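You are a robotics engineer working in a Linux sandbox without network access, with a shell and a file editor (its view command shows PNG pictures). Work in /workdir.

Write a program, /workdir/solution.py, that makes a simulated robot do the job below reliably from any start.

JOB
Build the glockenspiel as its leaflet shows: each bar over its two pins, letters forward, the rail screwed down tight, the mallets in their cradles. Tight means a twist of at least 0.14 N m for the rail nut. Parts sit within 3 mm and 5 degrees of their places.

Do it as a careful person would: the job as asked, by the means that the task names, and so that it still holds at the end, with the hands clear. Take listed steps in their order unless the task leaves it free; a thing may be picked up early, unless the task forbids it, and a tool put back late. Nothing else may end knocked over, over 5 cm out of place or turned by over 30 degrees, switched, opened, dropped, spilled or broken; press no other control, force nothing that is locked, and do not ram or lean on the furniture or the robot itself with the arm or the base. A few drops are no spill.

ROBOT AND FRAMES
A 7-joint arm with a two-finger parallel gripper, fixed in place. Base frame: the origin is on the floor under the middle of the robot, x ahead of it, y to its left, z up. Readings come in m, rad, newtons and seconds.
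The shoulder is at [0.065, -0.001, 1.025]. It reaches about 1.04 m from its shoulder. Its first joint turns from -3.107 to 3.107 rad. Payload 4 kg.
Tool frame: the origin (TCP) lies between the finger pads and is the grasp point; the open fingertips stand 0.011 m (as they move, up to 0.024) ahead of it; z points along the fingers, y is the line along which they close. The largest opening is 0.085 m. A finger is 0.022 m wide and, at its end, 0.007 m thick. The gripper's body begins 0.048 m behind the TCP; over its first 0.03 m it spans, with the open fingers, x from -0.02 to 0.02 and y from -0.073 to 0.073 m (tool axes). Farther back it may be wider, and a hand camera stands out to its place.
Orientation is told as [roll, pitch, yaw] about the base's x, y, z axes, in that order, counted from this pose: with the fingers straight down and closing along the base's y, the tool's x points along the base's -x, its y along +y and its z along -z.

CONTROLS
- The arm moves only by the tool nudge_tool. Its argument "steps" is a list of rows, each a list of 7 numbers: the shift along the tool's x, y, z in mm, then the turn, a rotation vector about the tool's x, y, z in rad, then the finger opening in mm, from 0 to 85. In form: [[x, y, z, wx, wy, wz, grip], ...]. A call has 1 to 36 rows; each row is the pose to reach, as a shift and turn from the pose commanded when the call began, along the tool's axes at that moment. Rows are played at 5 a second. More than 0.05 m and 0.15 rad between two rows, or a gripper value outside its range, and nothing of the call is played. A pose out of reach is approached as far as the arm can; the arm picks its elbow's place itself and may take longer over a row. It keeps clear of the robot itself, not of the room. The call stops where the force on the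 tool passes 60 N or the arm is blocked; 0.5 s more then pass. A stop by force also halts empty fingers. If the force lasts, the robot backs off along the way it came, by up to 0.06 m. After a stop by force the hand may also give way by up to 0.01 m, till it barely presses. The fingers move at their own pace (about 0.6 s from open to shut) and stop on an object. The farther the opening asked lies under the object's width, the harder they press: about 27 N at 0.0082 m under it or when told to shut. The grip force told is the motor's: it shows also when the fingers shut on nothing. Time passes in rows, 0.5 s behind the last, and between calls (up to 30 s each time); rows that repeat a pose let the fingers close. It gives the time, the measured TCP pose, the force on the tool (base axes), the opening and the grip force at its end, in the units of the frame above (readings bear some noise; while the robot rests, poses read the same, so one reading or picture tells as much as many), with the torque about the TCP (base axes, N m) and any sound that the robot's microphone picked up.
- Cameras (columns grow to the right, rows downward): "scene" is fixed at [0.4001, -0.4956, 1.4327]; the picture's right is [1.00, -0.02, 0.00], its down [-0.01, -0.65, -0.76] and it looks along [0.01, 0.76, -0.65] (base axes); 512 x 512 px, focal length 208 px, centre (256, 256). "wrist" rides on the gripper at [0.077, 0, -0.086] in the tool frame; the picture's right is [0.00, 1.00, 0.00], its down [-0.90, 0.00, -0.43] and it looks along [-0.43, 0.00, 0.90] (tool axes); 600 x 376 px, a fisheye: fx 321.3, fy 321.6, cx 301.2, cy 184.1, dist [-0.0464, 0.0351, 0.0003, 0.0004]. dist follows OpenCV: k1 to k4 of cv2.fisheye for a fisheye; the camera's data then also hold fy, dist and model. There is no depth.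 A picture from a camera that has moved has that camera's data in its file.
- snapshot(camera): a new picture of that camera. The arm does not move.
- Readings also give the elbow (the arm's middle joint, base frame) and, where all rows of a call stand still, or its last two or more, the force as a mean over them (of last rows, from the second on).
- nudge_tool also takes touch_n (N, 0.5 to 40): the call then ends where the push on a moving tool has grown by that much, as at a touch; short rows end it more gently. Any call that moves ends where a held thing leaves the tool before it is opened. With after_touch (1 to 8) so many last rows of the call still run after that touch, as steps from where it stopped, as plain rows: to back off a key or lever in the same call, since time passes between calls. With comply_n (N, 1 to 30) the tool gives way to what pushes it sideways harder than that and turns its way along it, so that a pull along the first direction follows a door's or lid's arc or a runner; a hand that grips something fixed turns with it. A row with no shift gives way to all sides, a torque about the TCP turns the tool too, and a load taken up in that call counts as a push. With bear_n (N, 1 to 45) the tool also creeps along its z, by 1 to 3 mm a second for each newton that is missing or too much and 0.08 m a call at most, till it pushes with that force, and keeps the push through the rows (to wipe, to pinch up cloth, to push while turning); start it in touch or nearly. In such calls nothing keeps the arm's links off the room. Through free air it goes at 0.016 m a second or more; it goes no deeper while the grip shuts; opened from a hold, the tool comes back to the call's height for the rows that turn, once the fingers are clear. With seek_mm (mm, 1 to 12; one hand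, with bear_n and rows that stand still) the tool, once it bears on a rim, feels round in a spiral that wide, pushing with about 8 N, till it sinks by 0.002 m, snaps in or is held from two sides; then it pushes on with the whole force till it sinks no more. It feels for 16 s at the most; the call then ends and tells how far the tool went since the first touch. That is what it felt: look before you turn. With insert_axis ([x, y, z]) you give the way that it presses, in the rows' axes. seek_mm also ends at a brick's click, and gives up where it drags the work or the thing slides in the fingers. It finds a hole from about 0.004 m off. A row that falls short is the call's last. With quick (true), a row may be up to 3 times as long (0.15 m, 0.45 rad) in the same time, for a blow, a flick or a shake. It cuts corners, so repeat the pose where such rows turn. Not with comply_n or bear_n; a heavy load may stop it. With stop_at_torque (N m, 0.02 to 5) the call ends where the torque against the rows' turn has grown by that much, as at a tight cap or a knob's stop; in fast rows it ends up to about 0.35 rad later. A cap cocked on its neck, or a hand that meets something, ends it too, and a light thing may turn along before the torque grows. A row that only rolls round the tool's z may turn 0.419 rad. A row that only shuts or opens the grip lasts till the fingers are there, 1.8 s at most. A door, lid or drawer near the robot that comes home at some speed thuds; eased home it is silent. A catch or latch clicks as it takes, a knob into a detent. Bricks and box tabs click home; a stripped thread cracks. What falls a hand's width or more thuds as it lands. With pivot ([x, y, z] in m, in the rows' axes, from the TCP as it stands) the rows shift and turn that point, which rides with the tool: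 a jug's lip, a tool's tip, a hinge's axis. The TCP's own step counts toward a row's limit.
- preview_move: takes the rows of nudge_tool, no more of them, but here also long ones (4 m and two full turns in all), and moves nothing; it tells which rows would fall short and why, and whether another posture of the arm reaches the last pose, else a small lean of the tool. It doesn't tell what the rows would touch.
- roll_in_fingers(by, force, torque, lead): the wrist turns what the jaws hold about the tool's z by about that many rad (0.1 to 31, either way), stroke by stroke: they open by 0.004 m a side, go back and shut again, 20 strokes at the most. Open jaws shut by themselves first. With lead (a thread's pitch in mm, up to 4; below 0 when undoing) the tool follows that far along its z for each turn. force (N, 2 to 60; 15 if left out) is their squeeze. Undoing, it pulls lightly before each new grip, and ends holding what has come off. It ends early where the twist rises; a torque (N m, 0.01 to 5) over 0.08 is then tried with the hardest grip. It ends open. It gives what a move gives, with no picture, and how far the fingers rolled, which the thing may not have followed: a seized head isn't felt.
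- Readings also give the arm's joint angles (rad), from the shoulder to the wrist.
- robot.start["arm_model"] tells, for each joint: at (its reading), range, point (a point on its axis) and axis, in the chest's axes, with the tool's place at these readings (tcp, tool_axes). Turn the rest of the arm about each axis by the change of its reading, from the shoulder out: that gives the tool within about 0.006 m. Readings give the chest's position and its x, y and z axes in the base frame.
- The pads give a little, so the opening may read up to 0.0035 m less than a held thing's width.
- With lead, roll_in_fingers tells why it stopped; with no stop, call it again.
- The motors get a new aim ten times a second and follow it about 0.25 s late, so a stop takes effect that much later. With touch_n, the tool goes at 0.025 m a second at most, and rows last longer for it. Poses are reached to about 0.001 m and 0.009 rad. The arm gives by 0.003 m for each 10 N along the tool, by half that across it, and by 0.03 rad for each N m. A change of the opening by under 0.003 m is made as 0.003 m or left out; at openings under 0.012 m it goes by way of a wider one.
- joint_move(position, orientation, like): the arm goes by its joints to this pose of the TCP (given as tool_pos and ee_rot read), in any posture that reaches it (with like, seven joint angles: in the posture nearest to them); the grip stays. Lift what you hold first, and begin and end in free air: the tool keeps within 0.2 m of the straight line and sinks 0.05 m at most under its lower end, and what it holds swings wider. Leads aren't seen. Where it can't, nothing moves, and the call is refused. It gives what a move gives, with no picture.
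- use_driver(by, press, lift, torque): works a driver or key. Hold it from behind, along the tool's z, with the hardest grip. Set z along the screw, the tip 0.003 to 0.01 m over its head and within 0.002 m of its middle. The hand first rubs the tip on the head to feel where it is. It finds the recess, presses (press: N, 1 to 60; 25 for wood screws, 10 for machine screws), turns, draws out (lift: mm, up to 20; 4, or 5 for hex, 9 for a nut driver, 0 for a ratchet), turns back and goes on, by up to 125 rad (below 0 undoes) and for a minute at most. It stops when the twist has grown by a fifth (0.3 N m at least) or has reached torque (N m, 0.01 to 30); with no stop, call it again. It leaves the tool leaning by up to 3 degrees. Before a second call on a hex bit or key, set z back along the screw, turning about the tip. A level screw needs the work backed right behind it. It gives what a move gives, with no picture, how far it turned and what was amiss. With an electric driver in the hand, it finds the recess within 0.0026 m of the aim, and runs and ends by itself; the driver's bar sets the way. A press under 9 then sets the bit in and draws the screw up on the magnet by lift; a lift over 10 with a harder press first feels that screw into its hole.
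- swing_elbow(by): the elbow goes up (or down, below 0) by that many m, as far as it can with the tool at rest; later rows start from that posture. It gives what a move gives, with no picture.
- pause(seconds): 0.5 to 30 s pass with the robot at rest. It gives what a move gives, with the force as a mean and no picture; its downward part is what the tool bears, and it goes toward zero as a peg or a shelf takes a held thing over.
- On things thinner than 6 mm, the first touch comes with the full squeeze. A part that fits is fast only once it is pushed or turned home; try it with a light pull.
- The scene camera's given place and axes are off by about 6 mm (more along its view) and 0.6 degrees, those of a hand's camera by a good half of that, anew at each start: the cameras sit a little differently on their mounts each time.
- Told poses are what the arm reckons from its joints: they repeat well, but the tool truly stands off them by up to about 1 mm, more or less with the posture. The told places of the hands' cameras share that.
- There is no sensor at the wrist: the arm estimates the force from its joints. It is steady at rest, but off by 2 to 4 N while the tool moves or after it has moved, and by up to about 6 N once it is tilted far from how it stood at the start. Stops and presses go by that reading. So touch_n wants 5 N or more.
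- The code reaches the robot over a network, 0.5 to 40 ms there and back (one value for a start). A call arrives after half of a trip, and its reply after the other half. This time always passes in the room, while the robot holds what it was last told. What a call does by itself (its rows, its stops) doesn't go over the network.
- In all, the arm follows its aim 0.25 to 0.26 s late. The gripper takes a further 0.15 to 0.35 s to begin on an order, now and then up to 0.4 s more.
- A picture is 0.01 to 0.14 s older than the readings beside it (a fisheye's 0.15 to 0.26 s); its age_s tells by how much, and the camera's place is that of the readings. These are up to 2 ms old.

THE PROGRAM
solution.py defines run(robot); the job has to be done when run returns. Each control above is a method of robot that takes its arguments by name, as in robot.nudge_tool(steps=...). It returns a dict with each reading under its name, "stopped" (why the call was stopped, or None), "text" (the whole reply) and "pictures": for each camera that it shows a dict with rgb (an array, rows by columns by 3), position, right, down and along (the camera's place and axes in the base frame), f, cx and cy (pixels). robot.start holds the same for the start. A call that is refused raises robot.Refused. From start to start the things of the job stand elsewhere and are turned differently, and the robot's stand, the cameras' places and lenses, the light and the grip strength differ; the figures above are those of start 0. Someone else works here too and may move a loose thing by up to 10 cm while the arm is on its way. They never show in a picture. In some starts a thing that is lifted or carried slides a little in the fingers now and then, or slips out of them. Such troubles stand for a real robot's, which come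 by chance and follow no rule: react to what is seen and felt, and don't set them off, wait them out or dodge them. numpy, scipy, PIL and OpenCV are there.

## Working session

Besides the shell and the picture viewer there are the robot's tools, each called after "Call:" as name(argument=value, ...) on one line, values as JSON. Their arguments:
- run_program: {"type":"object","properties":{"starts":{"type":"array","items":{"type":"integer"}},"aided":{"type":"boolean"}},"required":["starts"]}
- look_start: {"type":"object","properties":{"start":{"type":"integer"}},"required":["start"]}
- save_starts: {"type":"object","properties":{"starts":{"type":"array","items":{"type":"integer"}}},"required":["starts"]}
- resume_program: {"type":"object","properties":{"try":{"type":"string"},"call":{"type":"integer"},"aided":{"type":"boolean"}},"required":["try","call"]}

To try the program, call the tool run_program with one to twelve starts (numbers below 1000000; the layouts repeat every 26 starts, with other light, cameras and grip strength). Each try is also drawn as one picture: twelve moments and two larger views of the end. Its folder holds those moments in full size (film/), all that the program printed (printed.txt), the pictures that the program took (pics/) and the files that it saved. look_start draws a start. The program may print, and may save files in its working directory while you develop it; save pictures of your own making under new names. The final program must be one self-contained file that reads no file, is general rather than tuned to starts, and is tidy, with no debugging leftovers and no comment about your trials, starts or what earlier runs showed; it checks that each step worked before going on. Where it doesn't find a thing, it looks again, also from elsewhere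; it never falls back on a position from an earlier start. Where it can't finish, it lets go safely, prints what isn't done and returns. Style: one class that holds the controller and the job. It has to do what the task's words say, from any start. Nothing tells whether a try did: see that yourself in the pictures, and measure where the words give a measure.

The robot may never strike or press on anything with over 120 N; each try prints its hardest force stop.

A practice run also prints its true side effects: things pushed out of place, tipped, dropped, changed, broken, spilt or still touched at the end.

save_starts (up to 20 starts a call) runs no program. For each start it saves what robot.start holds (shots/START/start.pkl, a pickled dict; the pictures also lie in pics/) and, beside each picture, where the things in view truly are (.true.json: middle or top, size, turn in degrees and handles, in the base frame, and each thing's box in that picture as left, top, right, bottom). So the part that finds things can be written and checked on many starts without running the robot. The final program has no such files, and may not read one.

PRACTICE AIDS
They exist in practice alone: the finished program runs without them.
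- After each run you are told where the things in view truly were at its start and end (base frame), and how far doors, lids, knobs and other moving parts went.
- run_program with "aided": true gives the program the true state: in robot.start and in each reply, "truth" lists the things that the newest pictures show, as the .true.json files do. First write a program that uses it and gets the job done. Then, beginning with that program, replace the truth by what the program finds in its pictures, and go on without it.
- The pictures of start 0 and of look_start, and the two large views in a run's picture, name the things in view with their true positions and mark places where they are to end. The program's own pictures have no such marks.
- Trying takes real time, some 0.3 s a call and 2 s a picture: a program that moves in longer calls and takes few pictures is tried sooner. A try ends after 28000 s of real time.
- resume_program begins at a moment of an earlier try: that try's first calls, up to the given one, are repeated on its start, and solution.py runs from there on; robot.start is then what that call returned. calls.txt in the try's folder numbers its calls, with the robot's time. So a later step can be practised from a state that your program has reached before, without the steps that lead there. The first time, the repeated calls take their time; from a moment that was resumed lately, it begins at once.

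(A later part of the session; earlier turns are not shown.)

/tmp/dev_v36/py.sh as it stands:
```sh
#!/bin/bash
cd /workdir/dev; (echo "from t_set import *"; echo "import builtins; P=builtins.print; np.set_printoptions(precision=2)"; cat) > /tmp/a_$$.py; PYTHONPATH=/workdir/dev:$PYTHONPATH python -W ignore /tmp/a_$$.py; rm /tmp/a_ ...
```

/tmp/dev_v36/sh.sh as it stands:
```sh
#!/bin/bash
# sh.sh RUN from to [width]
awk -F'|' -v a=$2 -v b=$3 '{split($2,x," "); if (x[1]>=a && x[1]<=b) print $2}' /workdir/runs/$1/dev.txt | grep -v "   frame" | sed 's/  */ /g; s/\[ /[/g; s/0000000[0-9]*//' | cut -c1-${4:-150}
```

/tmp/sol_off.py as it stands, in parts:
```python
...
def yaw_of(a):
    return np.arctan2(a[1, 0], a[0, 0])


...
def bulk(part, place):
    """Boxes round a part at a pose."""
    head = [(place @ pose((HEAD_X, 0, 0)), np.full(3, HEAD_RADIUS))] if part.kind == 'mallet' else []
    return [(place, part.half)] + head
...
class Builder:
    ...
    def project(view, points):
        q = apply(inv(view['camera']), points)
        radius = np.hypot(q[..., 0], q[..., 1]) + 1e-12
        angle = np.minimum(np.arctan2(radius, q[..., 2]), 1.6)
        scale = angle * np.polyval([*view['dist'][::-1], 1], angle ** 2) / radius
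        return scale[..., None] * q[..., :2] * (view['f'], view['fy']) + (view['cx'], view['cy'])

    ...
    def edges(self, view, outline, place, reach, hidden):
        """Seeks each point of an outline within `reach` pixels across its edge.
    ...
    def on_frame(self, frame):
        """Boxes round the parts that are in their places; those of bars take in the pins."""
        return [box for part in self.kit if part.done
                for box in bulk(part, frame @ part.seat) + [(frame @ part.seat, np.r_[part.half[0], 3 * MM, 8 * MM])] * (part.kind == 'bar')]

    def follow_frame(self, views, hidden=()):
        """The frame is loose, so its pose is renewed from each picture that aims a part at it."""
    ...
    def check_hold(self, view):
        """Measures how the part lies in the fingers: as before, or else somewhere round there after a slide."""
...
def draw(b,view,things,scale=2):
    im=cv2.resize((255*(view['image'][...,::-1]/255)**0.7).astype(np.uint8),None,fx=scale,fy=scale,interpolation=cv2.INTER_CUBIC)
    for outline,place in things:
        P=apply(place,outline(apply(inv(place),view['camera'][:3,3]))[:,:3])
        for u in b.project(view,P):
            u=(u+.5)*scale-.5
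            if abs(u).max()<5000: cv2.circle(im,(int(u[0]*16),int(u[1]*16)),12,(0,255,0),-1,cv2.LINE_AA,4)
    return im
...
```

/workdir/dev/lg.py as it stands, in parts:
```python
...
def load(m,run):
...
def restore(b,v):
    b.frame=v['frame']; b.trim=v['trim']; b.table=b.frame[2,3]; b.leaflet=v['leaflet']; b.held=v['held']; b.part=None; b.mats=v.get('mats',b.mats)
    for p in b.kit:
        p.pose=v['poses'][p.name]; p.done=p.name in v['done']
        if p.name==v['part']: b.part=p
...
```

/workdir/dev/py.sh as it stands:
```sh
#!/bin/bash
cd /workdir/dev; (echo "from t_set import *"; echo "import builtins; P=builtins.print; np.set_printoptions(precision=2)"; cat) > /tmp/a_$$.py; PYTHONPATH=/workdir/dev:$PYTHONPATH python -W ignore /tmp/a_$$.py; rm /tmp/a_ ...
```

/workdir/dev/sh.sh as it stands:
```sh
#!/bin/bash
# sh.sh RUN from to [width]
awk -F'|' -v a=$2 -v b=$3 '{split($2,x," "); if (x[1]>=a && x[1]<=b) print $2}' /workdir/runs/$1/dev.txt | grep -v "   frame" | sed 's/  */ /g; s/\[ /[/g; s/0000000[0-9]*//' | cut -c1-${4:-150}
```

```bash
cd /workdir/dev && for r in 041_start52 041_start42; do grep "   frame" ../runs/$r/dev.txt | sed 's/  */ /g; s/\[ /[/g' | awk '{s=$0; gsub(/[\[\]]/,"",s); split(s,a," "); if (a[3]^2+a[4]^2>1) print}' | cut -c1-100; echo; done; ./sh.sh 041_start19 70 96; ./sh.sh 041_start44 70 80; ./sh.sh 041_start52 30 40
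```

```text
455|89 frame [-0.48 -2.02 -1.33] [0.06 -0. 0.06] 0.91
472|93 frame [-5.02 -1.63 0.05] [-0.01 0.03 0.6 ] 0.69
474|94 frame [-1.67 -0.73 0.05] [0. -0. 0.65] 0.83
475|95 frame [-1.57 -0.64 0.15] [0.01 -0.01 0.55] 0.83
477|96 frame [-1.69 -0.54 -0.45] [0.02 0.01 0.49] 0.83
485|97 frame [-1.12 -0.35 -1.38] [0.07 -0.02 0.44] 0.89
768|100 frame [0.06 1.41 -0.14] [0.09 0.03 0.19] 0.88
1119|110 frame [-1.02 0.18 -0.05] [0.08 0. 0.16] 0.86

678|72 frame [0.66 -1.18 0.02] [-0. -0. -0.] 0.94
679|73 frame [-0.41 0.98 0.47] [0.01 -0.02 -0.04] 0.92
978|77 frame [-5.15 -6.28 0.17] [0.01 -0. -2.09] 0.7

70 hold [0.07 -0.01 0.06] [-0.14 -0.3 0. ] 0.83 6
70 sink 3.6 [1.19 0.68 10.59] [0.04 -0.33 -0.02] 
71 hold [-0.04 -0.05 -0.09] [-0.12 0.23 -0. ] 0.85 6
72 hold [0.08 0.07 0.13] [0.15 -0.12 -0. ] 0.75 6
72 sink 4.2 [1.32 0.59 11.16] [-0.17 -0.14 -0.05] stopped in row 16: the force on the tool
73 hold [-0.17 -0.1 -0.25] [0.22 0.04 -0. ] 0.85 6
74 hold [0.16 0.08 0.2 ] [-0.02 0.07 0. ] 0.79 6
74 sink 3.9 [1.06 1.4 10.92] [-0.08 -0.1 -0.05] stopped in row 10: the force on the tool
75 hold [-0.1 -0.03 -0.12] [0.23 -0.21 -0. ] 0.81 6
76 hold [0.04 0.03 0.06] [-0.18 -0.16 0. ] 0.81 6
76 sink 3.9 [1.63 0.99 10.93] [0.48 -0.52 -0.05] stopped in row 12: the force on the tool
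76 The left nut: it does not go onto its place.
79 left nut examined [-23.8 -207.73 6. ] [-0. 0. 44.43] [0.97]
80 left nut seen put [-24.54 -207.93 6. ] [-0. 0. 44.43] 1.0 tool [-23.83 -207.89 58.22] [-179.89 0. 70.76] 0.035
80 gripped 0.0218 21.6 [-0.25 -0.29 -0.03] [-0.15 0.05 -0.08] 0.1
81 hold [0.53 0.15 0.36] [-0.11 0.1 -0. ] 0.85 6
82 hold [-0.12 -0.04 -0.13] [-0.15 -0.07 0. ] 0.77 6
82 sink 3.6 [0.97 0.42 10.58] [0.02 -0.42 0.06] stopped in row 18: the force on the tool
83 hold [0.05 0.01 0.05] [0.06 0.05 0. ] 0.88 1
84 hold [-0.22 -0.08 -0.27] [0. -0.1 -0. ] 0.83 6
84 sink 3.4 [1.1 0.2 10.39] [0.25 -0.19 0.03] stopped in row 19: the force on the tool
85 hold [0.23 0.1 0.26] [0.07 -0.07 -0. ] 0.83 6
86 hold [-0.03 0.02 -0. ] [0.06 -0.03 0. ] 0.79 6
86 sink 4.6 [-0.38 -1.7 11.63] [-0.11 0.49 0. ] stopped in row 14: the force on the tool
87 hold [-0.01 -0.04 -0.02] [0.32 0.03 0. ] 0.85 6
88 hold [-0.18 -0.11 -0.23] [-0.25 0.07 -0. ] 0.8 6
88 sink 4.0 [-0.15 0.19 11.01] [0.33 -0.56 0.16] stopped in row 12: the force on the tool
88 The left nut: it does not go onto its place.
92 left nut examined [-24.75 -213.21 6. ] [-0. -0. 44.45] [0.97]
93 left nut seen put [-24.92 -213.28 6. ] [-0. 0. 44.45] 1.0 tool [-24.59 -213.7 58.52] [-179.89 0. 70.56] 0.035
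93 gripped 0.0218 21.2 [-0.66 -0.13 0.27] [-0.15 0.05 -0.14] -0.3
94 hold [0.13 0.04 0.03] [-0.03 -0.03 0. ] 0.9 1
95 hold [-0.12 -0.14 -0.17] [-0.11 -0.13 0. ] 0.83 6
95 sink -0.4 [-0.48 0.18 6.56] [-0.13 0.15 -0.04] 
96 sits left nut 1 [0.39 1.54 7.12] [0.29 0.13 -0. ] 0.79
96 screw 2.2 7.0 0.0 0.0 0.0 0.0 0.0 0.0 0.0 0.0 0.0 0.0 0.0 0.0 0.0 0.0 0.0 0.0 0.0 1.1 0.8S 1.1
72 right nut examined [349.42 46.29 11. ] [-0. -0. 42.09] [0.97]
72 ELBOW [-0.34 1.2 -0.66 1.18 0.05 0.44 0.99]
73 right nut seen put [349.03 46.61 11. ] [-0. -0. 42.09] 1.0 tool [347.39 43.85 65.72] [179.89 -23.32 53.41] 0.035
73 gripped 0.0208 34.9 [0.01 0.14 0.14] [0.12 -0.04 -0.02] -0.0
73 ELBOW [0.43 1.21 0.67 0.85 -0.81 0.86 0.36]
74 hold [-0.76 0.02 0.11] [-0.05 -0.03 -0. ] 0.71 6
75 hold [0.06 0.02 0.18] [0.16 -0.1 -0. ] 0.79 6
75 sink -0.7 [0.27 0.53 6.31] [0.1 -0.07 0.24] 
76 sits right nut 1 [0.41 1.38 9.64] [6.58 -1.79 -0.12] 0.8
76 The right nut: it does not sit in its place.
79 sits right nut 3 [0.39 0.74 7.26] [-0.6 -1.86 0. ] 0.9
79 screw 1.8 7.2 0.0 0.0 0.0 0.0 0.0 0.0 0.0 0.0 0.0 0.0 0.0 0.0 0.0 0.0 0.0 0.0 0.0 0.0 0.0 0.0 0.0 -0.8S -1.6S 0.0S 0.0S
30 orange bar examined [301.32 -71.87 16.87] [0.3 7.02 91.11] [0.91]
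31 orange bar seen tip_over [301.35 -71.52 16.82] [-0.3 -7.02 -88.85] 1.0 tool [302.71 -133.5 80.43] [-179.6 -27.39 91.09] 0.038
31 gripped 0.0249 32.1 [0.11 0.19 -0.37] [-0.04 -0.03 0.01] 0.2
31 laid t 150.1 tool [334.97 24.13 137.83] [-179.89 65.72 170.28] F [2.6, 1.4, 1.3] T [-0.13, 0.5, -0.53] w 0.0249 31.7 []
35 orange bar examined [303.79 28.7 7.5 ] [0. -0. 170.73] [0.97]
36 orange bar seen put [304.1 28.97 7.5 ] [-0. 0. -9.19] 0.57 tool [302.69 28.55 63.03] [-179.89 -17.48 -9.15] 0.038
36 The orange bar: it is not where it was.
36 ELBOW [0.39 1.28 0.77 0.42 -0.46 1.4 -1.08]
40 orange bar examined [303.84 28.82 7.5 ] [-0. 0. -9.27] [0.97]
```

View /workdir/runs/041_start52/film.png

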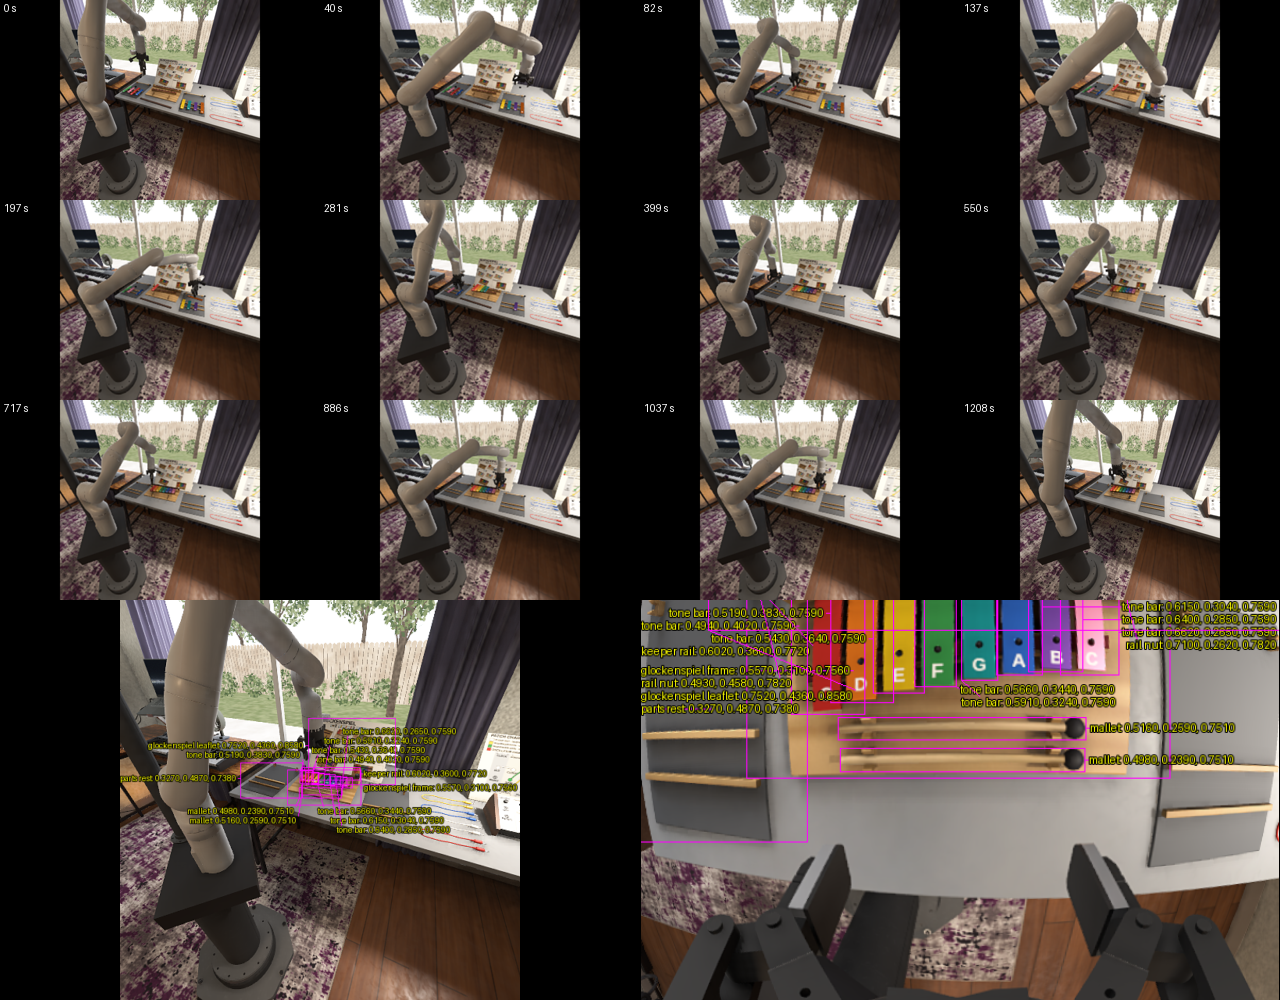

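```bash
cd /workdir/dev && awk -F'|' '{split($2,x," "); if (x[1]>=78 && x[1]<=97) print $2}' ../runs/041_start52/dev.txt | sed 's/  */ /g; s/\[ /[/g' | cut -c1-130; ./py.sh <<'E'
m.print=lambda *a:None
ims=[]
for run,idx in (('041_start19',(70,74,86,95)),('041_start52',(89,90,92,96))):
    b,L=load(m,run)
    for i in idx:
        v=L[i]; restore(b,v); nut=b.kit[9]
        if b.part is None: ims.append(np.zeros((400,320,3),np.uint8)); continue
        pl=b.check_hold(v); fr=b.follow_frame([v],bulk(nut,pl))
        T={t['name']:t for t in v['truth'] if t['name']!='rail nut' or np.linalg.norm(np.array(t['centre'])-pl[:3,3])<0.03}
        P(run,i,'nut est-true',(pl[:3,3]-T['rail nut']['centre'])*1e3,'rail est-true',((fr@b.kit[8].seat)[:3,3]-T['keeper rail']['centre'])*1e3,'yaw',round(np.degrees(yaw_of(fr)),2),T['glockenspiel frame']['yaw'])
        u=b.project(v,pl[:3,3]).astype(int)
        im=draw(b,v,[(nut.outline,pl),(frame_outline,fr)],4)
        ims.append(im[max(0,(u[1]-50)*4):(u[1]+50)*4,(u[0]-40)*4:(u[0]+40)*4])
cv2.imwrite('/workdir/v/a.png',np.vstack([np.hstack(ims[k:k+4]) for k in (0,4)]))
E
```

```text
80 left nut examined [-338.11 -12.03 11. ] [-0. -0. 45.29] [0.97]
81 left nut seen put [-338.3 -12.02 11. ] [0. -0. 45.29] 1.0 tool [-338.44 -11.75 63.23] [-179.83 -0.11 108.75] 0.035
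81 gripped 0.0219 31.8 [-0.25 -0.07 -0.24] [-0.25 -0.13 -0.23] 0.2
81 The left nut: the arm stopped on its way: stopped in row 9: the held thing left the tool; the commanded pose is now the measure
84 left nut examined [-257.8 22.75 11. ] [-0. -0. 45.3] [0. 0.96 0.96]
87 left nut examined [-257.72 22.76 11. ] [0. -0. 45.3] [0.97]
88 left nut seen put [-257.55 22.5 11. ] [-0. -0. 45.3] 1.0 tool [-257.86 22.74 62.73] [-179.89 0.11 101.48] 0.035
88 gripped 0.0213 32.1 [-0.39 0.32 0.26] [0.03 -0.16 0.07] -0.5
89 hold [0.06 0.02 0.33] [0.45 -0.28 -0. ] 0.88 1
89 frame [-0.48 -2.02 -1.33] [0.06 -0. 0.06] 0.91
90 hold [0.07 0.13 0.24] [-0.22 0.28 -0. ] 0.88 1
90 frame [-0.41 -0.17 -1.26] [0.06 -0.02 0. ] 0.9
90 sink 3.1 [0.91 0.74 10.11] [-0.03 -0.08 0.05] stopped in row 19: the force on the tool
91 hold [0.17 0.29 -0.06] [0.08 0.29 0. ] 0.87 1
91 frame [-0.16 -0.21 -1.11] [0.06 -0.02 0.22] 0.94
92 hold [0.06 0.1 0.09] [0.32 -0.16 -0. ] 0.83 6
92 frame [-0.01 0.1 -1.3 ] [0.06 -0.03 0.03] 0.9
92 sink 3.7 [0.68 0.67 10.69] [0.05 -0.21 -0.2 ] 
93 hold [0.51 0.51 -0.05] [1.12 0.75 0.01] 0.86 1
93 frame [-5.02 -1.63 0.05] [-0.01 0.03 0.6 ] 0.69
94 hold [-0.09 -0.01 -0.11] [0.55 0.48 0. ] 0.84 6
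94 frame [-1.67 -0.73 0.05] [0. -0. 0.65] 0.83
95 hold [-0.11 -0.09 -0.15] [0.08 0.49 0. ] 0.82 6
95 frame [-1.57 -0.64 0.15] [0.01 -0.01 0.55] 0.83
96 hold [0. -0.02 -0.01] [0.38 0.13 0. ] 0.78 6
96 frame [-1.69 -0.54 -0.45] [0.02 0.01 0.49] 0.83
96 sink 0.0 [-0.65 1.02 7. ] [0.23 0.01 0.01] 
97 frame [-1.12 -0.35 -1.38] [0.07 -0.02 0.44] 0.89
97 sits left nut 1 [0.56 1.56 6.96] [0.05 0.64 -0. ] 0.86
97 screw 2.2 6.7 0.0 0.0 0.0 0.0 0.0 0.0 0.0 0.0 0.0 0.0 0.0 0.0 0.0 0.0 0.0 0.0 0.0 1.2S 1.2S
041_start19 70 nut est-true [-0.61 -0.61  0.57] rail est-true [-2.09 -0.6  -0.6 ] yaw -44.56 -45.0
041_start19 74 nut est-true [-0.4  -0.65  1.13] rail est-true [-2.48 -0.71 -0.48] yaw -44.54 -45.0
041_start19 86 nut est-true [-0.18 -0.61  0.85] rail est-true [-2.34 -0.43 -0.35] yaw -44.53 -45.0
041_start19 95 nut est-true [ 0.02 -0.72  0.39] rail est-true [-2.15 -0.67 -0.61] yaw -44.55 -45.0
041_start52 89 nut est-true [-0.8   0.72  0.37] rail est-true [-2.45 -0.04 -0.79] yaw -45.23 -45.0
041_start52 90 nut est-true [-0.02  0.46  0.71] rail est-true [-2.87  0.14 -0.72] yaw -45.23 -45.0
041_start52 92 nut est-true [-0.13  0.99  1.09] rail est-true [-2.28  0.4  -0.76] yaw -44.98 -45.0
041_start52 96 nut est-true [-0.21  0.53  1.58] rail est-true [-2.74  0.71 -3.97] yaw -42.68 -43.0
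```

View /workdir/v/a.png

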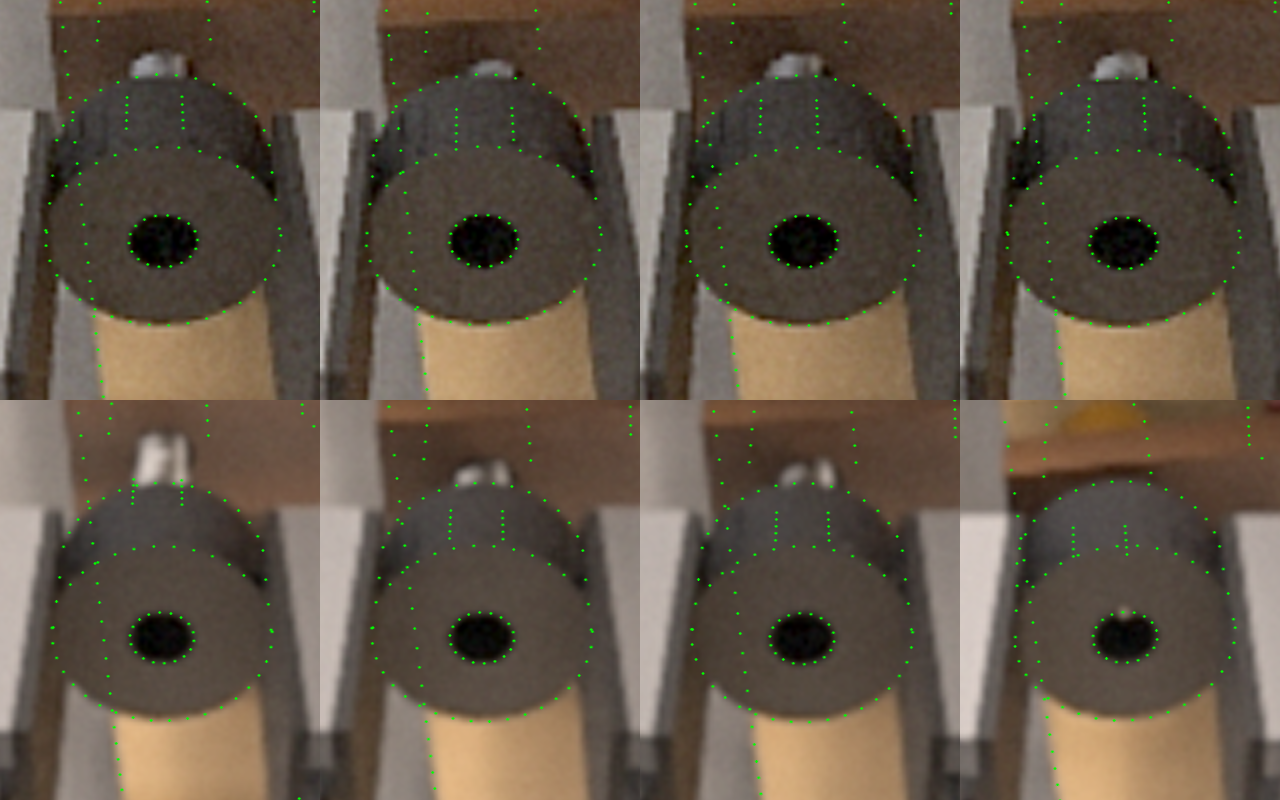

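```bash
cd /workdir/dev && ./py.sh <<'E'
m.print=lambda *a:None
ims=[]
for run,i in (('041_start19',70),('041_start52',90)):
    b,L=load(m,run); v=L[i]; restore(b,v); nut=b.kit[9]
    pl=b.check_hold(v); hid=[*bulk(nut,pl),*b.on_frame(b.frame)]; f0=b.frame; fr=b.follow_frame([v],bulk(nut,pl))
    im=draw(b,v,[],2)
    pts,sl,off,con,_=b.edges(v,frame_outline,fr,3,hid)
    for q,o,c in zip(b.project(v,pts),off,con):
        q=(q+.5)*2-.5; cv2.circle(im,(int(q[0]),int(q[1])),2,(0,255,0) if abs(o)<0.8 and c>4 else (0,0,255),-1)
    ims.append(im)
cv2.imwrite('/workdir/v/a.png',np.vstack(ims))
E
```

```text
(no output)
```

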